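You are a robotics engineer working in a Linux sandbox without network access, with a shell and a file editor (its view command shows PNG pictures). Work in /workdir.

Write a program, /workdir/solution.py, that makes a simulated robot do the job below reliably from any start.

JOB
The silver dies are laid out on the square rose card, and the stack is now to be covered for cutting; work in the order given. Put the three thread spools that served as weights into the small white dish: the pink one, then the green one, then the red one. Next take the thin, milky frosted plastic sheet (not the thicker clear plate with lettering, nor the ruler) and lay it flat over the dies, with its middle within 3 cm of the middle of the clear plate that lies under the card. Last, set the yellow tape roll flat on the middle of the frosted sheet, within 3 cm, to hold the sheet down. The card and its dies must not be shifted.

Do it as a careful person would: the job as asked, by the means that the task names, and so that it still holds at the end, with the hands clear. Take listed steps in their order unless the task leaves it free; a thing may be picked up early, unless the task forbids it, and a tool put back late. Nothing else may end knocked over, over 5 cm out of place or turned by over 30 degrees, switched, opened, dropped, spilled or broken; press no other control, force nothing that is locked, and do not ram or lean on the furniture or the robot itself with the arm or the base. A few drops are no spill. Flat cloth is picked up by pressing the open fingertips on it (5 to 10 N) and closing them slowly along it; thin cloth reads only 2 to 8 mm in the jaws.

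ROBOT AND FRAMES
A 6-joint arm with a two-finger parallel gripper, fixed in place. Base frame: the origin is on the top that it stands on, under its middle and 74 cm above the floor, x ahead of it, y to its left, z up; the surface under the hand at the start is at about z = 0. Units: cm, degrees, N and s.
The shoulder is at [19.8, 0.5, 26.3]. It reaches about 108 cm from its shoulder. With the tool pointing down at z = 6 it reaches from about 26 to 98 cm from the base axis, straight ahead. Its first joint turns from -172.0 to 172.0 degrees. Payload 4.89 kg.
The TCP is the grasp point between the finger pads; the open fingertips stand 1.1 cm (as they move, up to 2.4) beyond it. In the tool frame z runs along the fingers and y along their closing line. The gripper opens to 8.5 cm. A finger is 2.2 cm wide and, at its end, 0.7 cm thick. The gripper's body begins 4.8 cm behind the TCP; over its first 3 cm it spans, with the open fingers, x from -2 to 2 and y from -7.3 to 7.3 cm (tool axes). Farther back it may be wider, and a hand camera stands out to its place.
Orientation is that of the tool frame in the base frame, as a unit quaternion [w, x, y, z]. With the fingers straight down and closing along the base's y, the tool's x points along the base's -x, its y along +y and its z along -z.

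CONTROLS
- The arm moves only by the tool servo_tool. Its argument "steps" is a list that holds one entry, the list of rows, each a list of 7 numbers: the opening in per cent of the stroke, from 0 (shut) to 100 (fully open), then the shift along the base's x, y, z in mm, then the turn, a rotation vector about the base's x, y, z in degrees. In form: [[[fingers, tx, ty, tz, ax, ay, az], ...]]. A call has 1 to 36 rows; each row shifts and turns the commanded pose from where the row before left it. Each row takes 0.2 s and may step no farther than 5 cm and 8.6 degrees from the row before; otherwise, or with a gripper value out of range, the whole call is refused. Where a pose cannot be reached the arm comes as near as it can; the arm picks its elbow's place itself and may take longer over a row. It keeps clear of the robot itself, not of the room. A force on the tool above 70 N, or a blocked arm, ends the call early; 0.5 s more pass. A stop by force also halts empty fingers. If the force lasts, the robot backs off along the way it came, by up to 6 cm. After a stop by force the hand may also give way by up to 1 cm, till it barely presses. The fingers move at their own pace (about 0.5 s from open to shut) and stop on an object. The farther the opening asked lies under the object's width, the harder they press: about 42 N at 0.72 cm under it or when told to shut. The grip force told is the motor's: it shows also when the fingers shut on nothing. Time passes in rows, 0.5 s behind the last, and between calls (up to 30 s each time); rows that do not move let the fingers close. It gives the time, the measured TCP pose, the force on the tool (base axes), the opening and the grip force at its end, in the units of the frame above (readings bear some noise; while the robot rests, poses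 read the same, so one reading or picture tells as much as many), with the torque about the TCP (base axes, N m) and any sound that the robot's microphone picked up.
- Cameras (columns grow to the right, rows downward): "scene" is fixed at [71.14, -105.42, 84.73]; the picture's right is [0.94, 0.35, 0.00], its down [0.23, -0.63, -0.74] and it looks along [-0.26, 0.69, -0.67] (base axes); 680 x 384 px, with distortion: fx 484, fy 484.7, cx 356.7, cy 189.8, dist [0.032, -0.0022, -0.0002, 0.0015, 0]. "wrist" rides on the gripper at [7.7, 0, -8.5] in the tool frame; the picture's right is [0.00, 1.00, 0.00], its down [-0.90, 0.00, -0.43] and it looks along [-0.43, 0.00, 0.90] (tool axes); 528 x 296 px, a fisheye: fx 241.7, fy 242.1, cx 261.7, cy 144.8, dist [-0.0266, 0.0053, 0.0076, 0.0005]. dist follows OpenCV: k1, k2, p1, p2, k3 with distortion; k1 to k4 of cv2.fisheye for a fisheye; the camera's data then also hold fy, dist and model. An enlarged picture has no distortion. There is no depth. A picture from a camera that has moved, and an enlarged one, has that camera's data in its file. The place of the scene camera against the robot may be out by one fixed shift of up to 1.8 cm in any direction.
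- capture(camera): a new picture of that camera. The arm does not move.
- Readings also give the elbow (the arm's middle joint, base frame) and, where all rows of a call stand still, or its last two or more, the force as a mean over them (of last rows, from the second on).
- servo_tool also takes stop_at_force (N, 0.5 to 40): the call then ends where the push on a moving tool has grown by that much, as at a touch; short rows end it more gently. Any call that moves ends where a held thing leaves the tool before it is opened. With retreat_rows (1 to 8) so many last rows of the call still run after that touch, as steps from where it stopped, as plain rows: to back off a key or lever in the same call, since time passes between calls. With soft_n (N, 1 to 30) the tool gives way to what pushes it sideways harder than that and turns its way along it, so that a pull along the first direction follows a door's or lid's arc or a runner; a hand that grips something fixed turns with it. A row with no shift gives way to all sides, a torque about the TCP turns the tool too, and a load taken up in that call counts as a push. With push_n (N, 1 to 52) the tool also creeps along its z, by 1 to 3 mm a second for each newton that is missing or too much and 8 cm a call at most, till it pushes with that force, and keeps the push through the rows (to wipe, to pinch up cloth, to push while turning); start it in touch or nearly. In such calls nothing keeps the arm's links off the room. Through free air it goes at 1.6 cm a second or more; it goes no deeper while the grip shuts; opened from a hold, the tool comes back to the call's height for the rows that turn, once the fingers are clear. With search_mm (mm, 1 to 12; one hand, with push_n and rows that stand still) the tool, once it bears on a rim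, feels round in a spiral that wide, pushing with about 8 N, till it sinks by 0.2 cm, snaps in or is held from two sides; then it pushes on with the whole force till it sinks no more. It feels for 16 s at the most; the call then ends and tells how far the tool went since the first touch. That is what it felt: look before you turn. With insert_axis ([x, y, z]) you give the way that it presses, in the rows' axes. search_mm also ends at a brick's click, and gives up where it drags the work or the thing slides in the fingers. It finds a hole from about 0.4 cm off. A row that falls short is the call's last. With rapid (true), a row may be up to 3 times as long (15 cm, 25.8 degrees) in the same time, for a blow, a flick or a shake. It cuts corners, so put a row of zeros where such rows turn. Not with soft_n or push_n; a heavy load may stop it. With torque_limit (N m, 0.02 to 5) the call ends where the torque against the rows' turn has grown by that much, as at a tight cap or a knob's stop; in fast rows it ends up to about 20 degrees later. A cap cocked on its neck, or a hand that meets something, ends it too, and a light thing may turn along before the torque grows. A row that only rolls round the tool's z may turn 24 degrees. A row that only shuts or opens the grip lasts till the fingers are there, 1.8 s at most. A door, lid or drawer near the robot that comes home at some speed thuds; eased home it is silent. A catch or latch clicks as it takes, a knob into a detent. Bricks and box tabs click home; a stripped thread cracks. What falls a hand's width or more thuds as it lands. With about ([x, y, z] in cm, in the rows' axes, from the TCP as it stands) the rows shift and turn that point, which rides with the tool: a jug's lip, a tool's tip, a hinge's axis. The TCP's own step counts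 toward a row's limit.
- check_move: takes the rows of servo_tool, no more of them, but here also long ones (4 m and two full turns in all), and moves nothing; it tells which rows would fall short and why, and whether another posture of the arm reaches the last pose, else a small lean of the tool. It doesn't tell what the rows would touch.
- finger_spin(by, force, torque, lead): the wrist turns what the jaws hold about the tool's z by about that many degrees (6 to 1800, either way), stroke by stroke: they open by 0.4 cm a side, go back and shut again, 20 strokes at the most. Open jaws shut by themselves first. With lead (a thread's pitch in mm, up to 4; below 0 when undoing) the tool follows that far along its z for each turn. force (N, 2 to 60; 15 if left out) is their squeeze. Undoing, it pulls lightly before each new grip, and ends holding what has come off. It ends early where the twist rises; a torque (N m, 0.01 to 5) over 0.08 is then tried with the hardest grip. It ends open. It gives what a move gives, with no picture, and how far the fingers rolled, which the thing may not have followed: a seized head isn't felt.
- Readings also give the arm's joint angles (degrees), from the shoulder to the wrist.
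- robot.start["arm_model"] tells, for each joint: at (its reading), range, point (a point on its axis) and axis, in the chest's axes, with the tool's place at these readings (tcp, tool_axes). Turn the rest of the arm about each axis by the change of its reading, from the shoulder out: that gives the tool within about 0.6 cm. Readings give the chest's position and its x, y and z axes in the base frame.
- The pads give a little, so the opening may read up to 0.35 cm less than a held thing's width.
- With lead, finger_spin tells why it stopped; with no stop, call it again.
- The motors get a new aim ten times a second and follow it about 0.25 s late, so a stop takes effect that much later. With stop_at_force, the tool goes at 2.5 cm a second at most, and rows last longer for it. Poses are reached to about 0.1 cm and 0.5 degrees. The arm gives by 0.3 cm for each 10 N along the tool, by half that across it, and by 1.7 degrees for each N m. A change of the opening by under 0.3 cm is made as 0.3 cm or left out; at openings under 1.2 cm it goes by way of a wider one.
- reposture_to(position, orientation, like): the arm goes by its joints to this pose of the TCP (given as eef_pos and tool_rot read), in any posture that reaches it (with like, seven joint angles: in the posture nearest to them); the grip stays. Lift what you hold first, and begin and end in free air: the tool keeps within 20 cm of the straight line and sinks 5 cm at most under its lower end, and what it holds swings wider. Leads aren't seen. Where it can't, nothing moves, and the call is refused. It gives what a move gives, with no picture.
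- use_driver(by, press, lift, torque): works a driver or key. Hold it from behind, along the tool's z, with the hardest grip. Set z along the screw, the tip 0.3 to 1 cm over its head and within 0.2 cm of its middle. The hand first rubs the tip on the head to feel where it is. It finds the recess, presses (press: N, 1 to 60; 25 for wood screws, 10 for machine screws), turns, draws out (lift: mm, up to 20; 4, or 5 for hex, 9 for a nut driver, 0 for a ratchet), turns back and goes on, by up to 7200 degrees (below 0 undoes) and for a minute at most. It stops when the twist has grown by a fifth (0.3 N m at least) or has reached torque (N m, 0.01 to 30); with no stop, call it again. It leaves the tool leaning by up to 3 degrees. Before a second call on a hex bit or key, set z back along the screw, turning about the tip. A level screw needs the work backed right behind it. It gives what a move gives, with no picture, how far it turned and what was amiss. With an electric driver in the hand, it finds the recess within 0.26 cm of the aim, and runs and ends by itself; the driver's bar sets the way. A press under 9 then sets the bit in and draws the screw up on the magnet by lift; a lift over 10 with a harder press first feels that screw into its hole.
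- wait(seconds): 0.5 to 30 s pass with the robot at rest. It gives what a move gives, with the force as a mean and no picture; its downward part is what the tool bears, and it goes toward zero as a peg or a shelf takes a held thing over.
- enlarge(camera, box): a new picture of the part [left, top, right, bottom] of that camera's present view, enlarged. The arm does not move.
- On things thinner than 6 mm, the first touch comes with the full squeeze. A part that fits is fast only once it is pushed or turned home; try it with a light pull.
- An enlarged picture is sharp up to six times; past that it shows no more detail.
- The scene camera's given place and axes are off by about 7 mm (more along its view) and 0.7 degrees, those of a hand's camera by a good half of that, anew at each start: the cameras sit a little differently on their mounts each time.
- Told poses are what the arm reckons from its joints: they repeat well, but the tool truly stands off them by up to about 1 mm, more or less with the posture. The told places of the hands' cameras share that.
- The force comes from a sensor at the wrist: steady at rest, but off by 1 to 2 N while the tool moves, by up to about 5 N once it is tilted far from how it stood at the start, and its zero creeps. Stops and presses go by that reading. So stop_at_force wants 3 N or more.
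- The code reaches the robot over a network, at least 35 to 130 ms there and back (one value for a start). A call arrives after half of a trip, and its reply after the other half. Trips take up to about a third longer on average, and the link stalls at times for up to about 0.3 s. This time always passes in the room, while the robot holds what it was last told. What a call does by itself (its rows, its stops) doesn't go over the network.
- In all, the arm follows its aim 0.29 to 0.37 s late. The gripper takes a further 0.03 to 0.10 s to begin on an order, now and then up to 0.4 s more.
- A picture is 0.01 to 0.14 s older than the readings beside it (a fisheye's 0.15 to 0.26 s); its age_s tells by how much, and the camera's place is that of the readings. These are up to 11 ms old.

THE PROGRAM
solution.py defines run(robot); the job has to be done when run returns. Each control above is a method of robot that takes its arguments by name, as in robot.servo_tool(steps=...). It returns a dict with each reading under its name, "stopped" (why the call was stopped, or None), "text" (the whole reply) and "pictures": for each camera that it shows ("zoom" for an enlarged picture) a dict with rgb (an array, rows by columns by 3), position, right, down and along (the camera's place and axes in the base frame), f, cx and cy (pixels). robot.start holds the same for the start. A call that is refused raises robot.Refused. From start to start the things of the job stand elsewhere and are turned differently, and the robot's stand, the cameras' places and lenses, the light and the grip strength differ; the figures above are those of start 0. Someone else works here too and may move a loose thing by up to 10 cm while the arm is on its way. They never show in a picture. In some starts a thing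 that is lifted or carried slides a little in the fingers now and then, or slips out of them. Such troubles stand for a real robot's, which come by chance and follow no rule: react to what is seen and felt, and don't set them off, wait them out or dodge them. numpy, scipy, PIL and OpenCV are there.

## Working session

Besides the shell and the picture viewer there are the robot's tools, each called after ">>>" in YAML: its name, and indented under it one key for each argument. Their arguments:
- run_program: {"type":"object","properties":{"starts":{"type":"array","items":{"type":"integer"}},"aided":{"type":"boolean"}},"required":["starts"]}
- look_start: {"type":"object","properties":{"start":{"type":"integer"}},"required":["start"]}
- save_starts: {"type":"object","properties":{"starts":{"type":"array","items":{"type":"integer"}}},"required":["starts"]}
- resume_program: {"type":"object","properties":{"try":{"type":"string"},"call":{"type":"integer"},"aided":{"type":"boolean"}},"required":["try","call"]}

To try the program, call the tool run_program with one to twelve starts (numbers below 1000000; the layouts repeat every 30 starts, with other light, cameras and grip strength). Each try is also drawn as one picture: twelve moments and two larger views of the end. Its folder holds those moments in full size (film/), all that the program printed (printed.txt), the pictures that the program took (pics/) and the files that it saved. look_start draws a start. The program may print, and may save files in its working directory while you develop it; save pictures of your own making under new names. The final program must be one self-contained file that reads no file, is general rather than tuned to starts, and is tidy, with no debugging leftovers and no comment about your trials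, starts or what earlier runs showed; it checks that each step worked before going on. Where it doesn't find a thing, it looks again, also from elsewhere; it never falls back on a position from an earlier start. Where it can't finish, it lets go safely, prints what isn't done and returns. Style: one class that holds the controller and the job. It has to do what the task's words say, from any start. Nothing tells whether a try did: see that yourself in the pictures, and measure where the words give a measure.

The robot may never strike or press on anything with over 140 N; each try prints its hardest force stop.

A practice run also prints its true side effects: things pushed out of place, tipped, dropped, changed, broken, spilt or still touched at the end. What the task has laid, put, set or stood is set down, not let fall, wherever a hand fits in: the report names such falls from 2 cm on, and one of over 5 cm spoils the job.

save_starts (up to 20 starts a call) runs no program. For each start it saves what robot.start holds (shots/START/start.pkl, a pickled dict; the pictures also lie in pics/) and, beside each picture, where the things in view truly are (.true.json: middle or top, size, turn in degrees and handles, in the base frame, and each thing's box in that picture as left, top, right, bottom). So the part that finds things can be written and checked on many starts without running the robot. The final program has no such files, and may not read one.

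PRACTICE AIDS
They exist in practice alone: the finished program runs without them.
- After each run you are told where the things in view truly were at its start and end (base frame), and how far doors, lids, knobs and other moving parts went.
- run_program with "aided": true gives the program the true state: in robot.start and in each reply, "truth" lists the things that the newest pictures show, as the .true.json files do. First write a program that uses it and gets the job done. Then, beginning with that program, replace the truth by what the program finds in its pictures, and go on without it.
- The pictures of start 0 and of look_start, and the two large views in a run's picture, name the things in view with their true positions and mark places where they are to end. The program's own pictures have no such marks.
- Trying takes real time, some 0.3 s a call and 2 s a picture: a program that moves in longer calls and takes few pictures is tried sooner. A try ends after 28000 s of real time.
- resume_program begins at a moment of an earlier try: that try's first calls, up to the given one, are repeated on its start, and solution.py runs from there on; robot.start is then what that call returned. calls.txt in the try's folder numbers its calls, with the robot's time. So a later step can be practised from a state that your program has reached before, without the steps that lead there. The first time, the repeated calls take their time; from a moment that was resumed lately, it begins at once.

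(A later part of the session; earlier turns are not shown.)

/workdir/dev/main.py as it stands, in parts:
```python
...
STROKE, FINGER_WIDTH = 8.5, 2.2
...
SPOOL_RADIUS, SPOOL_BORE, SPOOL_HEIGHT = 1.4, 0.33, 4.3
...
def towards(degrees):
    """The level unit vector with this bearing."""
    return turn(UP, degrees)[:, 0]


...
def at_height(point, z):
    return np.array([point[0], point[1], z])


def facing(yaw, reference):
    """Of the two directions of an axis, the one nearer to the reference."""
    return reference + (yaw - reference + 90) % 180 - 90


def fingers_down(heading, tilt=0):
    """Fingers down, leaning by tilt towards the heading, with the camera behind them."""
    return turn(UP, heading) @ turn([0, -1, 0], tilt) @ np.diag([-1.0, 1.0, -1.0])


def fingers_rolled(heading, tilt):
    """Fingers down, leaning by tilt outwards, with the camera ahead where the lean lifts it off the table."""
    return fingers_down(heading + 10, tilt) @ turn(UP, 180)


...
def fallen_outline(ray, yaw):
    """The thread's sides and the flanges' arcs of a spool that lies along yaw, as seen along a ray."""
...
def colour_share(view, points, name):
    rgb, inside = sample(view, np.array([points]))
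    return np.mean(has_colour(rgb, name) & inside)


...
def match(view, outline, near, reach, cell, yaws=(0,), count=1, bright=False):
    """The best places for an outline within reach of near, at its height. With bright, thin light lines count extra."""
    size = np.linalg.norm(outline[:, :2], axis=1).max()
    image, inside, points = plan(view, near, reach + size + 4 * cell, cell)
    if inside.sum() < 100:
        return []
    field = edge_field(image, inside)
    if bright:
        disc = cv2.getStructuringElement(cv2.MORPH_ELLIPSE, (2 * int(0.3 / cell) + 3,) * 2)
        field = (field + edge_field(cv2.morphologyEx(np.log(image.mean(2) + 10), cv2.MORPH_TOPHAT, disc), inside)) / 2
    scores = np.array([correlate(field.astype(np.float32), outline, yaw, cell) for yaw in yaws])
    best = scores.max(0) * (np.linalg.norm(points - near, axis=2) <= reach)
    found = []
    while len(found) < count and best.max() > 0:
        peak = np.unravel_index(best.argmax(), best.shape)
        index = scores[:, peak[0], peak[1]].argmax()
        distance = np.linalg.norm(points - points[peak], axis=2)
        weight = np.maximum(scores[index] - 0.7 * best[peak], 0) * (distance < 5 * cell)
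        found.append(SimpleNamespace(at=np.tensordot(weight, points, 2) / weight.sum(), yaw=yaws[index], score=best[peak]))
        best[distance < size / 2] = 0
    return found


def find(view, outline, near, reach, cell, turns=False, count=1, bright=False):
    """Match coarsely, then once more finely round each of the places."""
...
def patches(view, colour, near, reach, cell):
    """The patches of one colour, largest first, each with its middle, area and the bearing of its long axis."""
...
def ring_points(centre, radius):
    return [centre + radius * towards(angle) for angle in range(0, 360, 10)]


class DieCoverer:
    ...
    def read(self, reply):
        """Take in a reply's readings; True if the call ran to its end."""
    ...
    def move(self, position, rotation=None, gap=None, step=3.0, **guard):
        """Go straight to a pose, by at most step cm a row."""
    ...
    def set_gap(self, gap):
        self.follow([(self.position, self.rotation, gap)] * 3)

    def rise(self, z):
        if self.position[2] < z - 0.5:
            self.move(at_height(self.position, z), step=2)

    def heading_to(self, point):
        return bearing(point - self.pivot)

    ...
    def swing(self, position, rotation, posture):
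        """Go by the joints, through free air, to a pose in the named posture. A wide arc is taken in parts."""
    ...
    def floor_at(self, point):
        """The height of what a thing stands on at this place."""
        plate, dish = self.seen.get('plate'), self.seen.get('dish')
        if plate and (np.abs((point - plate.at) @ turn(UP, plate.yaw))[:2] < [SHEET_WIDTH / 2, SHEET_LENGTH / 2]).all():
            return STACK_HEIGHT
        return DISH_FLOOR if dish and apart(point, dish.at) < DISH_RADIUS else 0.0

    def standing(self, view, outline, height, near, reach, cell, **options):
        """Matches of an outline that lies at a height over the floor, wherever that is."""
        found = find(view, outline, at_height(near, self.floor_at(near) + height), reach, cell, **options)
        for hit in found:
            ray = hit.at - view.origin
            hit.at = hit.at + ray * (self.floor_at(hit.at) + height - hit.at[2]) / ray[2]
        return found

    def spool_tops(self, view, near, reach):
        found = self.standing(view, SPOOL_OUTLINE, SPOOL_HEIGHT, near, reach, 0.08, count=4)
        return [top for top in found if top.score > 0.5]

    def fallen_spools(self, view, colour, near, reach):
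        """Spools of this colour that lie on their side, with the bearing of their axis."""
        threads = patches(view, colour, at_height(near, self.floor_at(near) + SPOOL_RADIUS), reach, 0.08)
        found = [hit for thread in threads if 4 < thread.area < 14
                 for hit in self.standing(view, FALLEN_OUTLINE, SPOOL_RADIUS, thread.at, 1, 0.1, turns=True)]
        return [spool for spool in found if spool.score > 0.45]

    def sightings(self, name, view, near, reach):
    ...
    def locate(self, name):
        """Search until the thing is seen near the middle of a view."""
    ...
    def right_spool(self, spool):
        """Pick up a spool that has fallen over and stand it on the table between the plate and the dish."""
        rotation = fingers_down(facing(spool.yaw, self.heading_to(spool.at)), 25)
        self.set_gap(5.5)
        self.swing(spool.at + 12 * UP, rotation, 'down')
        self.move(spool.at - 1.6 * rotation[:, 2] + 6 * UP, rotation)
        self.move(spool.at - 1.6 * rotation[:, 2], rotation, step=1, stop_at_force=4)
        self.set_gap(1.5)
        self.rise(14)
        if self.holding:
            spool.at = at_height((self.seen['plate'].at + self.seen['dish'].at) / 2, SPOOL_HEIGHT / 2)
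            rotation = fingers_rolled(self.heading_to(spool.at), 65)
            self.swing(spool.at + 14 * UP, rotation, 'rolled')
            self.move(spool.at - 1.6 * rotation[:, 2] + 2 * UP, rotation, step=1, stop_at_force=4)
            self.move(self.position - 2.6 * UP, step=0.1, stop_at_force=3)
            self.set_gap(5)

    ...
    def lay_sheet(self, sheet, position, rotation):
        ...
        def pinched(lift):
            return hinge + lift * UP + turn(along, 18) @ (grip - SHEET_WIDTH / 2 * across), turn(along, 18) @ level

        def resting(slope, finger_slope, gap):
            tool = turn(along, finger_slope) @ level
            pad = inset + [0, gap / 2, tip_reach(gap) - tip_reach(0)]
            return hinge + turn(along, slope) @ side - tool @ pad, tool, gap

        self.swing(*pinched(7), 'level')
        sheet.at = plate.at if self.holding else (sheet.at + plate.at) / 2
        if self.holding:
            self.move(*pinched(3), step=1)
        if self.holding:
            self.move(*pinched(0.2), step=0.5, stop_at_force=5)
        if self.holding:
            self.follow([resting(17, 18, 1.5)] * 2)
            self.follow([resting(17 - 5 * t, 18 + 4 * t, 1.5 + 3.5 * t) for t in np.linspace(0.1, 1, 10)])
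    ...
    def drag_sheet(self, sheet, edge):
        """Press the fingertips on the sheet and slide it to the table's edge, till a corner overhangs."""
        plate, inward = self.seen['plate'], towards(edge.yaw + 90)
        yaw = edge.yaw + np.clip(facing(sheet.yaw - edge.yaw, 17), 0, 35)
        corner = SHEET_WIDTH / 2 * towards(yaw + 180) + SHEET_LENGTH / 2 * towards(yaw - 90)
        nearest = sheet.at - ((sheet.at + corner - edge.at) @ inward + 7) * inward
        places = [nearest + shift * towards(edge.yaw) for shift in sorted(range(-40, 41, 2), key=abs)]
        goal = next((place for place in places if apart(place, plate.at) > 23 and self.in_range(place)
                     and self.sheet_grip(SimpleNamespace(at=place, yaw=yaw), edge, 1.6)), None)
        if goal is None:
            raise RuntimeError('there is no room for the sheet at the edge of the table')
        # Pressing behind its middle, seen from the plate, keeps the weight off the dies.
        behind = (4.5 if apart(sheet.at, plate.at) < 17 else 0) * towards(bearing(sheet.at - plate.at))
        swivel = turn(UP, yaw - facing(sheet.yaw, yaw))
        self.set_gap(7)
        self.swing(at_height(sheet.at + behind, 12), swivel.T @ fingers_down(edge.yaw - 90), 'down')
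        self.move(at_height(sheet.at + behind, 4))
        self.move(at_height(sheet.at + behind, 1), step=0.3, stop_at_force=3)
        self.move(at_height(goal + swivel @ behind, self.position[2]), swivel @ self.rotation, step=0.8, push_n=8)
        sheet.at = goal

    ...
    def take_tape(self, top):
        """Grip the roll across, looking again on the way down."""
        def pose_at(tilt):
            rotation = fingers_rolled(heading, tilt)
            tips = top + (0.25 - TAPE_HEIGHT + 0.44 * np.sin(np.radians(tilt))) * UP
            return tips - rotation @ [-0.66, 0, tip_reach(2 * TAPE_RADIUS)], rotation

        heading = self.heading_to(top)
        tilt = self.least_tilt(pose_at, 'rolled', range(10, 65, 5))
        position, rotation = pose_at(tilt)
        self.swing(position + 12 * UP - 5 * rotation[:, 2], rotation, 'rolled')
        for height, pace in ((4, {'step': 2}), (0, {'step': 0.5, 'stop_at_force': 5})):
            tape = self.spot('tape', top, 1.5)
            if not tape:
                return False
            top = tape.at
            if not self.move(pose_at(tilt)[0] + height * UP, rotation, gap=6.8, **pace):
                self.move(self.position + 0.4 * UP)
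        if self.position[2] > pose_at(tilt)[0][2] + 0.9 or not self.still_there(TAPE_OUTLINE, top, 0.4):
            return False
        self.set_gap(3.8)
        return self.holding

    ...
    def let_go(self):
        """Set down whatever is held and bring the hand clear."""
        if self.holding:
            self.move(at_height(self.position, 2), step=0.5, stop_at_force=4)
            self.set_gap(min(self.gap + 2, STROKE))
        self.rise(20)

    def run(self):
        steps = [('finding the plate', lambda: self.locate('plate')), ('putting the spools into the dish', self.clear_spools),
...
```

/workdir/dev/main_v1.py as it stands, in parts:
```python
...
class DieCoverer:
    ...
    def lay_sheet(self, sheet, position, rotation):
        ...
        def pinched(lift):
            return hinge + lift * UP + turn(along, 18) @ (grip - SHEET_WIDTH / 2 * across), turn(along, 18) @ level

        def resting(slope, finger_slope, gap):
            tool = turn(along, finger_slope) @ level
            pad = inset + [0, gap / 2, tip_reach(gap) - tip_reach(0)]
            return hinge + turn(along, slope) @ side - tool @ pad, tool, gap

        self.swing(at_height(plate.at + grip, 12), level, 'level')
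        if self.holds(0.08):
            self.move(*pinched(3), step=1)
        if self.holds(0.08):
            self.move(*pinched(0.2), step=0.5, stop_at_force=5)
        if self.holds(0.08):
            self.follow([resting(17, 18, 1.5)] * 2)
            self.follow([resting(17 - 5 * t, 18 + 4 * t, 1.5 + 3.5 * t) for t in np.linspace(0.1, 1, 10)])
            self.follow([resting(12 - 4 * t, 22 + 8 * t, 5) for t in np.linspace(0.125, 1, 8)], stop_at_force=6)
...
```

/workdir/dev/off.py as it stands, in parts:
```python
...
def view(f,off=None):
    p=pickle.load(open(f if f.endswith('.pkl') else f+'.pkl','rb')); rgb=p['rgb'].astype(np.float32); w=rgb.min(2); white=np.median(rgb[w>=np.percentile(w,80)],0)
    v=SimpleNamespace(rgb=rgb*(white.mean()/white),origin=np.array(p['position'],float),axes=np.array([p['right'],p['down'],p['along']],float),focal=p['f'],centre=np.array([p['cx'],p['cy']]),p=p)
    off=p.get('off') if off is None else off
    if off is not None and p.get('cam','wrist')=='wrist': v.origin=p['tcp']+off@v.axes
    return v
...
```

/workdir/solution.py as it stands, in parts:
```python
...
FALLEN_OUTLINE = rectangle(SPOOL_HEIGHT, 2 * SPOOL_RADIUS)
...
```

View /workdir/pics/a.png

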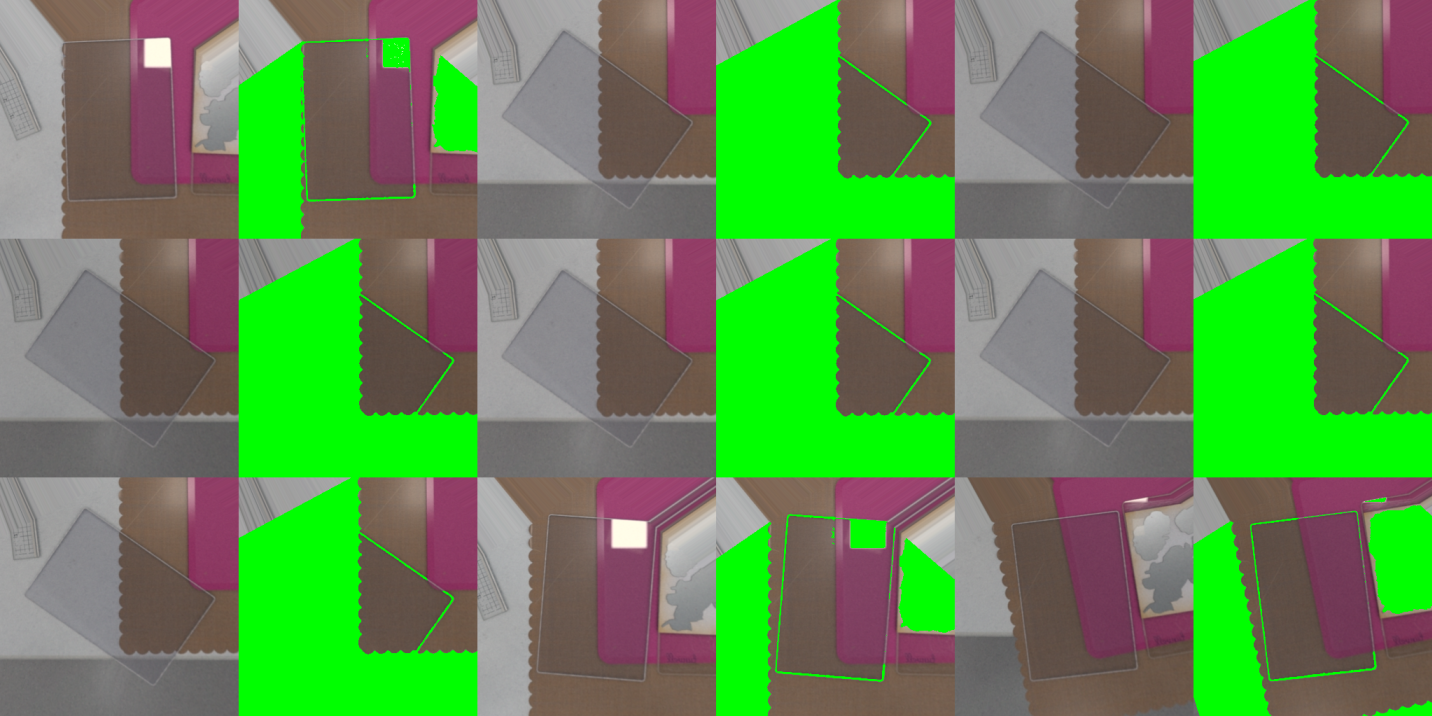

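```bash
cd /workdir/dev && python3 - <<'E'
s=open('main.py').read()
def rep(a,b):
    global s
    assert s.count(a)==1,(s.count(a),a)
    s=s.replace(a,b)
rep("self.swing(*pinched(7), 'level')","self.swing(at_height(plate.at + grip, 12), level, 'level')")
rep("return [top for top in found if top.score > 0.5]","return [top for top in found if top.score > 0.38]")
rep('''        threads = patches(view, colour, at_height(near, self.floor_at(near) + SPOOL_RADIUS), reach, 0.08)
        found = [hit for thread in threads if 4 < thread.area < 14
                 for hit in self.standing(view, FALLEN_OUTLINE, SPOOL_RADIUS, thread.at, 1, 0.1, turns=True)]
        return [spool for spool in found if spool.score > 0.45]
''','''        found = []
        for thread in patches(view, colour, at_height(near, self.floor_at(near) + SPOOL_RADIUS), reach, 0.08):
            if 4 < thread.area < 14 and not self.spool_tops(view, thread.at, 2):
                fits = [fit for yaw in range(0, 180, 5)
                        for fit in match(view, fallen_outline(thread.at - view.origin, yaw), thread.at, 1.2, 0.08, [yaw])]
                found += sorted(fits, key=lambda fit: fit.score)[-1:]
        return [self.settle(view, spool, SPOOL_RADIUS) for spool in found if spool.score > 0.33]
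''')
rep('''    def standing(self, view, outline, height, near, reach, cell, **options):
        """Matches of an outline that lies at a height over the floor, wherever that is."""
        found = find(view, outline, at_height(near, self.floor_at(near) + height), reach, cell, **options)
        for hit in found:
            ray = hit.at - view.origin
            hit.at = hit.at + ray * (self.floor_at(hit.at) + height - hit.at[2]) / ray[2]
        return found
''','''    def settle(self, view, hit, height):
        """Slide a match along its line of sight to a height over the floor there."""
        ray = hit.at - view.origin
        hit.at = hit.at + ray * (self.floor_at(hit.at) + height - hit.at[2]) / ray[2]
        return hit

    def standing(self, view, outline, height, near, reach, cell, **options):
        """Matches of an outline that lies at a height over the floor, wherever that is."""
        found = find(view, outline, at_height(near, self.floor_at(near) + height), reach, cell, **options)
        return [self.settle(view, hit, height) for hit in found]
''')
rep('''        """Pick up a spool that has fallen over and stand it on the table between the plate and the dish."""
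        rotation = fingers_down(facing(spool.yaw, self.heading_to(spool.at)), 25)
        self.set_gap(5.5)
''','''        """Pick up a spool that has fallen over and stand it on a bare place beside the dish."""
        dish = self.locate('dish')
        places = [at_height(dish.at, 0) + 12 * towards(self.slot_heading + side) for side in (90, -90, 130, -130)]
        place = max(places, key=lambda point: colour_share(dish.view, ring_points(point, 3), 'pale'))
        rotation = fingers_down(facing(spool.yaw, self.heading_to(spool.at)), 30)
        self.set_gap(5.5)
''')
rep('''            spool.at = at_height((self.seen['plate'].at + self.seen['dish'].at) / 2, SPOOL_HEIGHT / 2)
            rotation = fingers_rolled(self.heading_to(spool.at), 65)
''','''            spool.at = at_height(place, SPOOL_HEIGHT / 2)
            rotation = fingers_rolled(self.heading_to(place), 50)
''')
rep("range(10, 65, 5))","range(10, 55, 5))")
rep('''            self.set_gap(min(self.gap + 2, STROKE))
        self.rise(20)
''','''            self.set_gap(min(self.gap + 2, STROKE))
            self.move(self.position - 7 * self.rotation[:, 2], step=1, stop_at_force=8)
        self.rise(20)
''')
rep("step=0.8, push_n=8)","step=0.8, push_n=4)")
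open('main.py','w').write(s)
E
cat > cases.py <<'E'
CASES = {66.6: [('spool', 1, .36, 0), ('off', -3.0, 1, 0)],
         64.0: [('spool', 2, .6, (0, 8.4)), ('sheet', 37, -60, -4)],
         75.2: [('spool', 3, .35, (-3, 7.8)), ('sheet', 30, -62, 8), ('tape', .72)],
         84.6: [('spool', 1, .4, (-3, 7.8)), ('sheet', 46, -58, -18)]}
E
cat main.py hook.py inj.py cases.py > ../solution.py; python3 -c "import main"
```

```text
(no output)
```

>>> run_program:
  starts: [30,35,36,40,39,43]
  aided: true

```text
start 30: the program ran to its end; ended at 252 s after 146 calls; force stops 0; side effects: none; picture: runs/022_start30/film.png
truly, at the start (base frame, cm): thread spool middle [62.7, -48.3, 2.8], turned 0.0 degrees; small white dish middle [66.6, -3.5, 1.8], turned -75.0 degrees; thread spool middle [69.1, -50.7, 2.8], turned 0.0 degrees; thread spool middle [66.3, -41.0, 2.8], turned 0.0 degrees; frosted plastic shim middle [22.6, -61.0, 0.0], turned 38.0 degrees; stack of plate, topper and dies top [64.9, -48.2, 0.7], turned -1.0 degrees; washi tape roll middle [88.3, -35.8, 0.8], turned 122.0 degrees; clear grid ruler middle [27.6, -36.5, 0.1], turned 113.0 degrees; blue ball stylus middle [50.8, -20.6, 0.5], turned 3.0 degrees; double rose die middle [60.7, -42.2, 0.6], turned -2.0 degrees; brown non-stick liner middle [61.6, -47.6, 0.0], turned 0.0 degrees; pink silicone mat middle [63.7, -44.2, 0.1], turned 0.0 degrees; rose spray die middle [62.9, -48.0, 0.6], turned -2.0 degrees
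truly, at the end (base frame, cm): thread spool middle [68.1, -2.6, 2.9], turned 44.0 degrees; small white dish middle [66.6, -3.5, 1.8], turned -75.0 degrees; thread spool middle [66.6, -5.0, 2.9], turned 67.0 degrees; thread spool middle [65.2, -2.5, 2.9], turned 1.0 degrees; frosted plastic shim middle [63.2, -47.2, 0.7], turned -3.0 degrees; stack of plate, topper and dies top [64.9, -48.2, 0.7], turned -1.0 degrees; washi tape roll middle [63.4, -47.1, 1.5], turned 122.0 degrees; rose spray die middle [62.9, -48.0, 0.6], turned -2.0 degrees; pink rose topper card middle [64.9, -46.1, 0.6], turned -2.0 degrees; double rose die middle [60.7, -42.2, 0.6], turned -2.0 degrees; scored cutting plate middle [64.9, -48.2, 0.4], turned -1.0 degrees; pink silicone mat middle [63.7, -44.2, 0.1], turned 0.0 degrees; low-tack tape piece middle [59.1, -40.5, 0.6], turned 0.0 degrees; brown non-stick liner middle [61.6, -47.6, 0.0], turned 0.0 degrees; single rose die middle [66.4, -41.1, 0.6], turned -2.0 degrees; rosebud die middle [69.8, -45.8, 0.6], turned -2.0 degrees
Done.

start 35: the program ran to its end; ended at 126 s after 91 calls; force stops 0; side effects: thread spool was dropped, not set down; thread spool was let fall 6 cm into its place; picture: runs/022_start35/film.png
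truly, at the start (base frame, cm): thread spool middle [62.7, -48.3, 2.8], turned 0.0 degrees; small white dish middle [64.0, -5.5, 1.8], turned 114.0 degrees; thread spool middle [69.1, -50.7, 2.8], turned 0.0 degrees; thread spool middle [66.3, -41.0, 2.8], turned 0.0 degrees; frosted plastic shim middle [22.6, -61.0, 0.0], turned 38.0 degrees; stack of plate, topper and dies top [64.9, -48.2, 0.7], turned -1.0 degrees; washi tape roll middle [93.5, -41.4, 0.8], turned 31.0 degrees; clear grid ruler middle [27.6, -36.5, 0.1], turned 113.0 degrees; blue ball stylus middle [50.8, -20.6, 0.5], turned 3.0 degrees; double rose die middle [60.7, -42.2, 0.6], turned -2.0 degrees; brown non-stick liner middle [61.6, -47.6, 0.0], turned 0.0 degrees; pink silicone mat middle [63.7, -44.2, 0.1], turned 0.0 degrees; rose spray die middle [62.9, -48.0, 0.6], turned -2.0 degrees; single rose die middle [66.4, -41.0, 0.6], turned -2.0 degrees; pink rose topper card middle [64.9, -46.1, 0.6], turned -2.0 degrees; scored cutting plate middle [64.9, -48.2, 0.4], turned -1.0 degrees
truly, at the end (base frame, cm): thread spool middle [65.5, -4.9, 2.9], turned 39.0 degrees; small white dish middle [64.0, -5.5, 1.8], turned 114.0 degrees; thread spool middle [71.2, -24.9, 2.2], turned 130.0 degrees; thread spool middle [66.3, -41.0, 2.8], turned 0.0 degrees; frosted plastic shim middle [22.6, -61.0, 0.0], turned 38.0 degrees; stack of plate, topper and dies top [64.9, -48.2, 0.7], turned -1.0 degrees; washi tape roll middle [93.5, -41.4, 0.8], turned 31.0 degrees; single rose die middle [66.4, -41.0, 0.6], turned -2.0 degrees; leaf trio die middle [70.7, -42.4, 0.6], turned 0.0 degrees; low-tack tape piece middle [59.1, -40.5, 0.6], turned 0.0 degrees; double rose die middle [60.7,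 -42.2, 0.6], turned -2.0 degrees; blue ball stylus middle [50.8, -20.6, 0.5], turned 3.0 degrees; rosebud die middle [69.8, -45.8, 0.6], turned -2.0 degrees; pink silicone mat middle [63.7, -44.2, 0.1], turned 0.0 degrees; pink rose topper card middle [64.9, -46.1, 0.6], turned -2.0 degrees; scored cutting plate middle [64.9, -48.2, 0.4], turned -1.0 degrees
Not done: putting the spools into the dish, laying the sheet on the dies, setting the tape roll on the sheet, the last check (the green spool could not be put into the dish).

start 36: the program ran to its end; ended at 188 s after 122 calls; force stops 0; side effects: none; picture: runs/022_start36/film.png
truly, at the start (base frame, cm): thread spool middle [62.7, -48.3, 2.8], turned 0.0 degrees; small white dish middle [75.2, -17.4, 1.8], turned 87.0 degrees; thread spool middle [69.1, -50.7, 2.8], turned 0.0 degrees; thread spool middle [66.3, -41.0, 2.8], turned 0.0 degrees; frosted plastic shim middle [22.6, -61.0, 0.0], turned 38.0 degrees; stack of plate, topper and dies top [64.9, -48.2, 0.7], turned -1.0 degrees; washi tape roll middle [93.0, -34.7, 0.8], turned 11.0 degrees; clear grid ruler middle [27.6, -36.5, 0.1], turned 113.0 degrees; blue ball stylus middle [50.8, -20.6, 0.5], turned 3.0 degrees; double rose die middle [60.7, -42.2, 0.6], turned -2.0 degrees; brown non-stick liner middle [61.6, -47.6, 0.0], turned 0.0 degrees; pink silicone mat middle [63.7, -44.2, 0.1], turned 0.0 degrees; rose spray die middle [62.9, -48.0, 0.6], turned -2.0 degrees
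truly, at the end (base frame, cm): thread spool middle [76.9, -16.9, 2.9], turned 28.0 degrees; small white dish middle [75.3, -17.4, 1.8], turned 87.0 degrees; thread spool middle [75.0, -18.9, 2.9], turned 55.0 degrees; thread spool middle [77.6, -5.5, 2.2], turned 161.0 degrees; frosted plastic shim middle [22.6, -61.0, 0.0], turned 38.0 degrees; stack of plate, topper and dies top [64.9, -48.2, 0.7], turned -1.0 degrees; washi tape roll middle [93.0, -34.7, 0.8], turned 11.0 degrees; blue ball stylus middle [50.8, -20.6, 0.5], turned 3.0 degrees; single rose die middle [66.3, -41.2, 0.6], turned -1.0 degrees; leaf trio die middle [70.6, -42.4, 0.6], turned 0.0 degrees; double rose die middle [60.6, -42.2, 0.6], turned -2.0 degrees
Not done: putting the spools into the dish, laying the sheet on the dies, setting the tape roll on the sheet, the last check (the red spool could not be put into the dish).

start 40: the program ran to its end; ended at 320 s after 174 calls; force stops 0; side effects: craft sheet was pushed out of place; picture: runs/022_start40/film.png
truly, at the start (base frame, cm): thread spool middle [62.7, -48.3, 2.8], turned 0.0 degrees; small white dish middle [84.6, -8.9, 1.8], turned 67.0 degrees; thread spool middle [69.1, -50.7, 2.8], turned 0.0 degrees; thread spool middle [66.3, -41.0, 2.8], turned 0.0 degrees; frosted plastic shim middle [22.6, -61.0, 0.0], turned 38.0 degrees; stack of plate, topper and dies top [64.9, -48.2, 0.7], turned -1.0 degrees; washi tape roll middle [90.9, -51.5, 0.8], turned -39.0 degrees; clear grid ruler middle [27.6, -36.5, 0.1], turned 113.0 degrees; blue ball stylus middle [50.8, -20.6, 0.5], turned 3.0 degrees; double rose die middle [60.7, -42.2, 0.6], turned -2.0 degrees
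truly, at the end (base frame, cm): thread spool middle [86.2, -8.2, 2.9], turned 62.0 degrees; small white dish middle [84.6, -8.9, 1.8], turned 67.0 degrees; thread spool middle [84.6, -10.5, 2.9], turned 63.0 degrees; thread spool middle [83.4, -7.9, 2.9], turned -2.0 degrees; frosted plastic shim middle [47.2, -61.7, 0.3], turned 13.0 degrees; stack of plate, topper and dies top [62.3, -56.9, 0.7], turned 13.0 degrees; washi tape roll middle [90.9, -51.5, 0.8], turned -39.0 degrees; brown non-stick liner middle [58.9, -57.1, 0.0], turned 14.0 degrees; rose spray die middle [60.3, -57.3, 0.6], turned 12.0 degrees; low-tack tape piece middle [54.8, -50.9, 0.6], turned 14.0 degrees; double rose die middle [56.8, -52.1, 0.6], turned 12.0 degrees; scored cutting plate middle [62.3, -56.9, 0.4], turned 13.0 degrees; pink silicone mat middle [60.2, -53.5, 0.1], turned 14.0 degrees; pink rose topper card middle [61.8, -54.9, 0.6], turned 12.0 degrees; rose and bud die middle [66.7, -58.3, 0.6], turned 12.0 degrees; single rose die middle [62.0, -49.6, 0.6], turned 12.0 degrees
Not done: laying the sheet on the dies, setting the tape roll on the sheet, the last check (the sheet could not be laid on the dies).

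start 39: the program ran to its end; ended at 212 s after 124 calls; force stops 0; side effects: none; picture: runs/022_start39/film.png
truly, at the start (base frame, cm): thread spool middle [62.7, -48.3, 2.8], turned 0.0 degrees; small white dish middle [77.2, 3.8, 1.8], turned 131.0 degrees; thread spool middle [69.1, -50.7, 2.8], turned 0.0 degrees; thread spool middle [66.3, -41.0, 2.8], turned 0.0 degrees; frosted plastic shim middle [22.6, -61.0, 0.0], turned 38.0 degrees; stack of plate, topper and dies top [64.9, -48.2, 0.7], turned -1.0 degrees; washi tape roll middle [93.1, -37.7, 0.8], turned -61.0 degrees; blue ball stylus middle [50.8, -20.6, 0.5], turned 3.0 degrees; clear grid ruler middle [27.6, -36.5, 0.1], turned 113.0 degrees
truly, at the end (base frame, cm): thread spool middle [78.7, 4.7, 2.9], turned 38.0 degrees; small white dish middle [77.2, 3.8, 1.8], turned 131.0 degrees; thread spool middle [77.4, 2.1, 2.9], turned 72.0 degrees; thread spool middle [75.8, 4.5, 2.9], turned 7.0 degrees; frosted plastic shim middle [65.4, -48.3, 0.7], turned -1.0 degrees; stack of plate, topper and dies top [64.9, -48.2, 0.7], turned -1.0 degrees; washi tape roll middle [65.6, -48.5, 1.5], turned -60.0 degrees; rose spray die middle [62.9, -48.0, 0.6], turned -2.0 degrees; pink rose topper card middle [64.9, -46.1, 0.6], turned -2.0 degrees; scored cutting plate middle [64.9, -48.2, 0.4], turned -1.0 degrees; rosebud die middle [69.8, -45.8, 0.6], turned -2.0 degrees; pink silicone mat middle [63.7, -44.2, 0.1], turned 0.0 degrees; double rose die middle [60.7, -42.2, 0.6], turned -2.0 degrees; brown non-stick liner middle [61.6, -47.6, 0.0], turned 0.0 degrees; rose and bud die middle [68.8, -50.6, 0.6], turned -2.0 degrees; single rose die middle [66.4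, -41.0, 0.6], turned -2.0 degrees
Done.

start 43: the program ran to its end; ended at 188 s after 114 calls; force stops 0; side effects: none; picture: runs/022_start43/film.png
truly, at the start (base frame, cm): thread spool middle [62.7, -48.3, 2.8], turned 0.0 degrees; small white dish middle [69.1, -4.3, 1.8], turned -125.0 degrees; thread spool middle [69.1, -50.7, 2.8], turned 0.0 degrees; thread spool middle [66.3, -41.0, 2.8], turned 0.0 degrees; frosted plastic shim middle [22.6, -61.0, 0.0], turned 38.0 degrees; stack of plate, topper and dies top [64.9, -48.2, 0.7], turned -1.0 degrees; washi tape roll middle [88.4, -37.7, 0.8], turned 91.0 degrees; blue ball stylus middle [50.8, -20.6, 0.5], turned 3.0 degrees; single rose die middle [66.4, -41.0, 0.6], turned -2.0 degrees; double rose die middle [60.7, -42.2, 0.6], turned -2.0 degrees; leaf trio die middle [70.7, -42.4, 0.6], turned 0.0 degrees; pink silicone mat middle [63.7, -44.2, 0.1], turned 0.0 degrees; pink rose topper card middle [64.9, -46.1, 0.6], turned -2.0 degrees; rosebud die middle [69.8, -45.8, 0.6], turned -2.0 degrees; brown non-stick liner middle [61.6, -47.6, 0.0], turned 0.0 degrees; rose spray die middle [62.9, -48.0, 0.6], turned -2.0 degrees
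truly, at the end (base frame, cm): thread spool middle [70.7, -3.5, 2.9], turned 36.0 degrees; small white dish middle [69.1, -4.3, 1.8], turned -125.0 degrees; thread spool middle [69.2, -5.9, 2.9], turned 66.0 degrees; thread spool middle [67.9, -3.3, 2.9], turned 0.0 degrees; frosted plastic shim middle [64.9, -47.9, 0.7], turned -2.0 degrees; stack of plate, topper and dies top [64.9, -48.2, 0.7], turned -1.0 degrees; washi tape roll middle [64.9, -47.9, 1.5], turned 91.0 degrees; rose spray die middle [62.9, -48.1, 0.6], turned -2.0 degrees; pink rose topper card middle [64.9, -46.1, 0.6], turned -2.0 degrees; scored cutting plate middle [64.9, -48.2, 0.4], turned -1.0 degrees; double rose die middle [60.7, -42.2, 0.6], turned -2.0 degrees; pink silicone mat middle [63.7, -44.2, 0.1], turned 0.0 degrees; brown non-stick liner middle [61.6, -47.6, 0.0], turned 0.0 degrees; rosebud die middle [69.8, -45.8, 0.6], turned -2.0 degrees; single rose die middle [66.5, -40.9, 0.6], turned -2.0 degrees; rose and bud die middle [68.9, -50.6, 0.6], turned -2.0 degrees
Done.
```

```bash
cd /workdir/runs && for s in 35 36; do echo == $s; awk '/INJ/{f=1} f' 022_start$s/log.txt | cut -c1-190 | sed 's/clear_spools\///; s/_run_code\///' | head -75; done
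```

```text
== 35
   INJ [66.16, -24.58, 11.67] 2.72 None
   INJ [66.13, -24.63, 9.18] 2.72 None
   INJ [66.09, -24.62, 9.19] 6.0 None
   INJ [66.09, -24.68, 12.08] 6.0 None
39 stand_spool/move 65.7 p [63.88, -5.64, 12.39] F [-0.7, -0.8, -0.3] gap 1.72 
      SPOOLS [([65.5, -4.9, 2.9], 0), ([71.2, -24.9, 2.2], 180), ([66.3, -41.0, 2.8], 0)]
40 spools_in_dish/locate/look/rise/move 66.8 p [63.87, -5.62, 15.95] F [-0.3, 0.3, -0.7] gap 1.72 
41 spools_in_dish/locate/look/set_gap 68.6 p [63.88, -5.62, 15.96] F [-0.4, 0.3, -0.7] gap 8.52 
42 spools_in_dish/locate/look/swing 70.2 p [56.0, -4.98, 26.98] F [0.0, -0.5, -0.4] gap 8.52 
43 spools_in_dish/locate/look/picture PIC wrist
      find 5.6 [63.98 -5.79]0:0.71 [63.18 -7.7 ]0:0.21 [62.59 -3.89]0:0.16
   see dish [(array([63.98, -5.79,  3.45]), 0.0, 0.71)]
      find 1.4 [65.49 -5.16]0:0.92 [66.5 -4.9]0:0.16 [62.95 -4.81]0:0.14 [61.51 -5.31]0:0.13
44 take_spool/locate/look/swing 71.4 p [55.98, -4.87, 26.95] F [-0.5, -0.5, -0.6] gap 8.52 
45 take_spool/locate/look/picture PIC wrist
      find 1.4 [65.54 -5.16]0:0.92 [66.21 -4.36]0:0.15 [66.56 -4.93]0:0.14 [63.  -4.8]0:0.12
   see green []
46 take_spool/locate/places_to_look/hints/picture PIC scene
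47 take_spool/locate/look/swing 74.9 p [57.32, -10.13, 27.02] F [-0.3, 0.2, -0.2] gap 8.52 
48 take_spool/locate/look/picture PIC wrist
      find 1.4 [65.7 -5.1]0:0.92 [66.7  -4.75]0:0.16 [64.33 -2.62]0:0.12 [63.97 -5.95]0:0.12
   see green []
49 take_spool/locate/look/swing 77.2 p [51.88, 3.13, 27.01] F [-0.3, -0.9, -1.2] gap 8.52 
50 take_spool/locate/look/picture PIC wrist
      find 1.4 [66.1  -5.37]0:0.87 [66.99 -5.96]0:0.17 [63.2  -4.04]0:0.16 [63.07 -4.38]0:0.15
   see green []
51 take_spool/locate/look/swing 79.8 p [49.68, -14.41, 27.01] F [0.5, -0.1, -0.4] gap 8.52 
52 take_spool/locate/look/picture PIC wrist
      find 1.4 [66.06 -5.11]0:0.88 [ 71.07 -25.2 ]0:0.41 [62.96 -5.38]0:0.16 [62.87 -5.91]0:0.15
   see green [(array([ 71.07, -25.2 ,   4.3 ]), 0.0, 0.41)]
53 take_spool/locate/look/swing 82.3 p [63.63, -22.3, 26.97] F [-0.4, -0.2, -0.8] gap 8.52 
54 take_spool/locate/look/picture PIC wrist
      find 1.4 [ 71.1  -25.04]0:0.45 [ 70.02 -24.69]0:0.23 [ 69.44 -24.19]0:0.15 [ 69.32 -24.57]0:0.15
   see green [(array([ 71.1 , -25.04,   4.3 ]), 0.0, 0.45)]
55 take_spool/move 84.5 p [71.08, -25.01, 11.32] F [-0.5, 0.6, -0.6] gap 4.72 
56 take_spool/spot/picture PIC wrist
      find 1.4 [ 71.11 -24.84]0:0.41 [ 70.07 -24.61]0:0.26 [ 69.31 -24.63]0:0.22 [ 69.69 -23.68]0:0.21
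   see green [(array([ 71.11, -24.84,   4.3 ]), 0.0, 0.41)]
57 take_spool/move 85.7 p [71.02, -24.93, 10.31] F [-0.3, 0.0, -0.4] gap 4.72 
58 take_spool/move 88.8 p [71.13, -24.85, 4.34] F [0.1, -0.5, -0.1] gap 4.72 
59 take_spool/picture PIC wrist
      find 1.4 [ 71.07 -24.79]0:0.33 [ 72.   -24.24]0:0.19 [ 70.34 -24.65]0:0.10 [ 70.73 -25.07]0:0.09
60 take_spool/locate/look/rise/move 91.0 p [71.17, -24.83, 15.94] F [-0.7, 0.0, -1.1] gap 4.72 
61 take_spool/locate/look/set_gap 92.5 p [71.18, -24.82, 15.92] F [-0.3, -0.3, -1.1] gap 8.52 
62 take_spool/locate/look/swing 93.8 p [63.62, -21.95, 26.99] F [-0.5, 0.0, -0.9] gap 8.52 
63 take_spool/locate/look/picture PIC wrist
      find 1.4 [ 71.01 -25.  ]0:0.46 [ 67.75 -37.56]0:0.24 [ 65.25 -38.49]0:0.22 [ 68.84 -24.63]0:0.15
   see green [(array([ 71.01, -25.  ,   4.3 ]), 0.0, 0.46)]
64 take_spool/move 96.0 p [70.98, -25.02, 11.32] F [-0.2, -0.3, -0.3] gap 4.72 
65 take_spool/spot/picture PIC wrist
      find 1.4 [ 71.11 -24.86]0:0.43 [ 70.04 -24.67]0:0.26 [ 69.29 -24.65]0:0.22 [ 69.67 -23.7 ]0:0.19
   see green [(array([ 71.11, -24.86,   4.3 ]), 0.0, 0.43)]
66 take_spool/move 97.2 p [71.09, -24.92, 10.31] F [-0.2, 0.3, -0.6] gap 4.72 
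67 take_spool/move 100.3 p [71.13, -24.76, 4.26] F [0.0, -0.4, 0.1] gap 4.72 
68 take_spool/picture PIC wrist
      find 1.4 [ 71.04 -24.76]0:0.32 [ 71.91 -24.12]0:0.18 [ 70.74 -25.  ]0:0.11 [ 70.17 -24.6 ]0:0.10
69 take_spool/locate/look/rise/move 102.5 p [71.1, -24.78, 16.04] F [-0.2, -0.1, -0.5] gap 4.72 
70 take_spool/locate/look/set_gap 104.0 p [71.1, -24.78, 16.02] F [-0.4, -0.2, -0.5] gap 8.52 
71 take_spool/locate/look/swing 105.3 p [63.66, -21.99, 27.1] F [0.6, 0.1, -1.5] gap 8.52 
72 take_spool/locate/look/picture PIC wrist
      find 1.4 [ 71.02 -25.04]0:0.44 [ 65.27 -38.54]0:0.23 [ 64.75 -38.82]0:0.19 [ 68.84 -24.57]0:0.15
   see green [(array([ 71.02, -25.04,   4.3 ]), 0.0, 0.44)]
73 take_spool/move 107.5 p [71.02, -25.07, 11.2] F [-0.1, 0.6, 0.3] gap 4.72 
74 take_spool/spot/picture PIC wrist
      find 1.4 [ 71.12 -24.88]0:0.42 [ 70.06 -24.67]0:0.26 [ 69.3  -24.63]0:0.22 [ 69.71 -23.7 ]0:0.20
   see green [(array([ 71.12, -24.88,   4.3 ]), 0.0, 0.42)]
75 take_spool/move 108.7 p [71.08, -24.83, 10.3] F [-0.6, -0.5, 0.0] gap 4.72 
76 take_spool/move 111.8 p [71.14, -24.92, 4.29] F [0.3, -0.5, 0.4] gap 4.72 
77 take_spool/picture PIC wrist
      find 1.4 [ 71.03 -24.76]0:0.35 [ 72.01 -24.3 ]0:0.20 [ 70.22 -24.63]0:0.10 [ 70.79 -24.97]0:0.09
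78 take_spool/locate/look/rise/move 114.0 p [71.17, -24.96, 15.97] F [-0.4, 0.0, -0.6] gap 4.72 
79 take_spool/locate/look/set_gap 115.8 p [71.17, -24.97, 15.96] F [-0.3, 0.5, -0.5] gap 8.52 
80 take_spool/locate/look/swing 117.0 p [63.67, -22.05, 27.04] F [0.0, -0.2, -1.0] gap 8.52 
81 take_spool/locate/look/picture PIC wrist
      find 1.4 [ 70.97 -25.  ]0:0.45 [ 67.73 -37.55]0:0.23 [ 65.24 -38.49]0:0.23 [ 68.82 -24.59]0:0.14
== 36
   INJ [68.66, -34.59, 11.44] 2.75 None
   INJ [68.46, -34.56, 8.93] 2.75 None
   INJ [68.46, -34.56, 8.93] 5.98 None
   INJ [68.44, -34.49, 12.01] 5.98 None
60 stand_spool/move 89.2 p [74.89, -17.39, 12.42] F [-1.2, -0.1, -0.7] gap 1.67 
      MOVED single rose die ([66.4, -41.2, 0.6], -1.0, 0)
      SPOOLS [([76.9, -16.9, 2.9], 0), ([75.0, -18.9, 2.9], 0), ([64.7, -38.0, 1.8], 85)]
61 spools_in_dish/locate/look/rise/move 90.4 p [74.88, -17.37, 16.04] F [-1.1, -0.6, -1.1] gap 1.67 
62 spools_in_dish/locate/look/set_gap 92.1 p [74.88, -17.37, 16.04] F [-1.1, -0.5, -1.0] gap 8.53 
63 spools_in_dish/locate/look/swing 93.6 p [67.38, -15.5, 27.06] F [-0.4, 0.2, -0.6] gap 8.53 
64 spools_in_dish/locate/look/picture PIC wrist
      find 5.6 [ 75.06 -17.47]0:0.57 [ 74.   -15.45]0:0.16 [ 74.57 -19.69]0:0.13
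   see dish [(array([ 75.06, -17.47,   3.45]), 0.0, 0.57)]
      find 1.4 [ 74.79 -18.95]0:0.86 [ 76.77 -16.97]0:0.85 [ 77.6  -16.37]0:0.15 [ 73.66 -18.67]0:0.14
65 take_spool/locate/look/swing 94.8 p [67.16, -15.39, 27.02] F [-0.3, 0.1, -0.3] gap 8.53 
66 take_spool/locate/look/picture PIC wrist
      find 1.4 [ 74.88 -18.98]0:0.86 [ 76.85 -16.98]0:0.84 [ 77.76 -16.49]0:0.16 [ 72.57 -18.43]0:0.09
   see red []
67 take_spool/locate/places_to_look/hints/picture PIC scene
68 take_spool/locate/look/swing 96.8 p [57.5, -33.01, 27.05] F [-0.4, 0.1, -0.4] gap 8.53 
69 take_spool/locate/look/picture PIC wrist
      find 1.4 [ 66.86 -38.4 ]0:0.24 [ 66.23 -43.82]0:0.22 [ 67.24 -43.67]0:0.22 [ 63.22 -37.17]0:0.12
      find 1.4 [ 64.09 -40.02]0:0.14 [ 66.11 -38.86]0:0.14 [ 63.23 -37.17]0:0.11 [ 62.97 -38.16]0:0.11
   see red [(array([ 64.54, -37.88,   2.1 ]), 80.0, 0.39)]
70 take_spool/right_spool/locate/look/swing 98.8 p [67.3, -15.44, 27.01] F [-0.7, 0.3, -0.6] gap 8.53 
71 take_spool/right_spool/locate/look/picture PIC wrist
      find 5.6 [ 75.33 -17.24]0:0.58 [ 74.92 -15.07]0:0.16 [ 74.73 -19.3 ]0:0.15
   see dish [(array([ 75.33, -17.24,   3.45]), 0.0, 0.58)]
72 take_spool/right_spool/set_gap 100.5 p [67.29, -15.46, 26.99] F [-0.3, 0.2, -0.6] gap 5.51 
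73 take_spool/right_spool/swing 102.9 p [64.53, -37.85, 14.16] F [-1.3, 0.6, -1.9] gap 5.51 
74 take_spool/right_spool/move 104.0 p [64.69, -37.05, 9.42] F [-1.4, 0.5, -0.7] gap 5.51 
75 take_spool/right_spool/move 107.2 p [64.67, -37.13, 3.53] F [-1.1, 0.9, -1.1] gap 5.51 
76 take_spool/right_spool/set_gap 108.9 p [64.68, -37.12, 3.54] F [-0.8, 1.3, -0.7] gap 1.67 
      MOVED single rose die ([66.4, -41.2, 0.6], -2.0, 0)
      MOVED double rose die ([60.8, -42.2, 0.6], -2.0, 0)
      MOVED pink rose topper card ([64.9, -46.2, 0.6], -3.0, 0)
      MOVED rose spray die ([62.9, -48.1, 0.6], -2.0, 0)
      SPOOLS [([76.9, -16.9, 2.9], 0), ([75.0, -18.9, 2.9], 0), ([64.5, -37.9, 1.8], 85)]
77 take_spool/right_spool/rise/move 110.8 p [64.67, -37.12, 13.92] F [-1.3, 0.4, -1.6] gap 1.67 
      SPOOLS [([76.9, -16.9, 2.9], 0), ([75.0, -18.9, 2.9], 0), ([64.5, -37.9, 12.2], 85)]
78 take_spool/locate/look/rise/move 112.0 p [64.64, -37.11, 16.0] F [-1.7, 0.7, -1.4] gap 1.67 
      SPOOLS [([76.9, -16.9, 2.9], 0), ([75.0, -18.9, 2.9], 0), ([64.5, -37.9, 14.3], 85)]
79 take_spool/locate/look/set_gap 113.9 p [64.64, -37.12, 16.01] F [-1.7, 0.8, -1.5] gap 8.53 
      MOVED double rose die ([60.7, -42.2, 0.6], -3.0, 0)
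      SPOOLS [([76.9, -16.9, 2.9], 0), ([75.0, -18.9, 2.9], 0), ([64.6, -38.2, 1.8], 85)]
80 take_spool/locate/look/swing 116.3 p [57.8, -33.53, 26.97] F [-0.4, -0.4, 0.1] gap 8.53 
81 take_spool/locate/look/picture PIC wrist
      MOVED low-tack tape piece ([59.1, -40.6, 0.6], -1.0, 0)
      find 1.4 [ 66.26 -43.83]0:0.25 [ 67.25 -43.71]0:0.22 [ 67.6  -39.04]0:0.16 [ 63.09 -37.33]0:0.11
      find 1.4 [ 66.12 -39.08]0:0.15 [ 65.27 -38.9 ]0:0.14 [ 63.1  -37.34]0:0.11 [ 62.88 -38.34]0:0.11
   see red [(array([ 64.41, -38.01,   2.1 ]), 80.0, 0.41)]
82 take_spool/right_spool/locate/look/swing 119.1 p [67.59, -15.38, 27.03] F [-1.6, 0.3, -1.1] gap 8.53 
83 take_spool/right_spool/locate/look/picture PIC wrist
      find 5.6 [ 75.17 -17.47]0:0.59 [ 74.72 -15.27]0:0.16 [ 74.62 -19.62]0:0.14
   see dish [(array([ 75.17, -17.47,   3.45]), 0.0, 0.59)]
84 take_spool/right_spool/set_gap 121.8 p [67.6, -15.31, 27.01] F [-1.2, 0.0, -1.0] gap 5.51 
85 take_spool/right_spool/swing 124.1 p [64.41, -38.0, 14.13] F [-1.6, 0.6, -0.8] gap 5.51 
86 take_spool/right_spool/move 125.3 p [64.55, -37.23, 9.52] F [-1.1, 1.3, -1.0] gap 5.51 
87 take_spool/right_spool/move 128.4 p [64.56, -37.23, 3.45] F [-1.6, 0.4, -1.5] gap 5.51 
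88 take_spool/right_spool/set_gap 129.9 p [64.56, -37.22, 3.47] F [-1.4, 0.4, -0.3] gap 1.67 
      MOVED double rose die ([60.7, -42.2, 0.6], -2.0, 0)
      MOVED pink rose topper card ([64.9, -46.2, 0.6], -2.0, 0)
      MOVED brown non-stick liner ([61.5, -47.6, 0.0], 0.0, 0)
      SPOOLS [([76.9, -16.9, 2.9], 0), ([75.0, -18.9, 2.9], 0), ([64.4, -38.1, 1.8], 85)]
89 take_spool/right_spool/rise/move 131.8 p [64.53, -37.2, 13.93] F [-1.4, 0.6, -1.8] gap 1.67 
      SPOOLS [([76.9, -16.9, 2.9], 0), ([75.0, -18.9, 2.9], 0), ([64.4, -38.1, 12.3], 85)]
90 take_spool/locate/look/rise/move 133.0 p [64.52, -37.19, 16.01] F [-1.6, 0.8, -1.9] gap 1.67 
      SPOOLS [([76.9, -16.9, 2.9], 0), ([75.0, -18.9, 2.9], 0), ([64.4, -38.1, 14.3], 85)]
91 take_spool/locate/look/set_gap 134.9 p [64.52, -37.2, 16.01] F [-1.5, 0.9, -1.6] gap 8.53 
      SPOOLS [([76.9, -16.9, 2.9], 0), ([75.0, -18.9, 2.9], 0), ([64.2, -38.2, 1.8], 85)]
92 take_spool/locate/look/swing 137.3 p [57.64, -33.68, 26.99] F [-0.5, 0.0, -0.7] gap 8.53 
93 take_spool/locate/look/picture PIC wrist
      MOVED low-tack tape piece ([59.1, -40.6, 0.6], 0.0, 0)
      find 1.4 [ 66.21 -43.92]0:0.24 [ 66.88 -38.48]0:0.24 [ 67.24 -43.91]0:0.21 [ 62.73 -37.45]0:0.12
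      find 1.4 [ 65.22 -38.9 ]0:0.16 [ 64.12 -40.09]0:0.13 [ 62.73 -37.47]0:0.12 [ 62.65 -38.51]0:0.10
```

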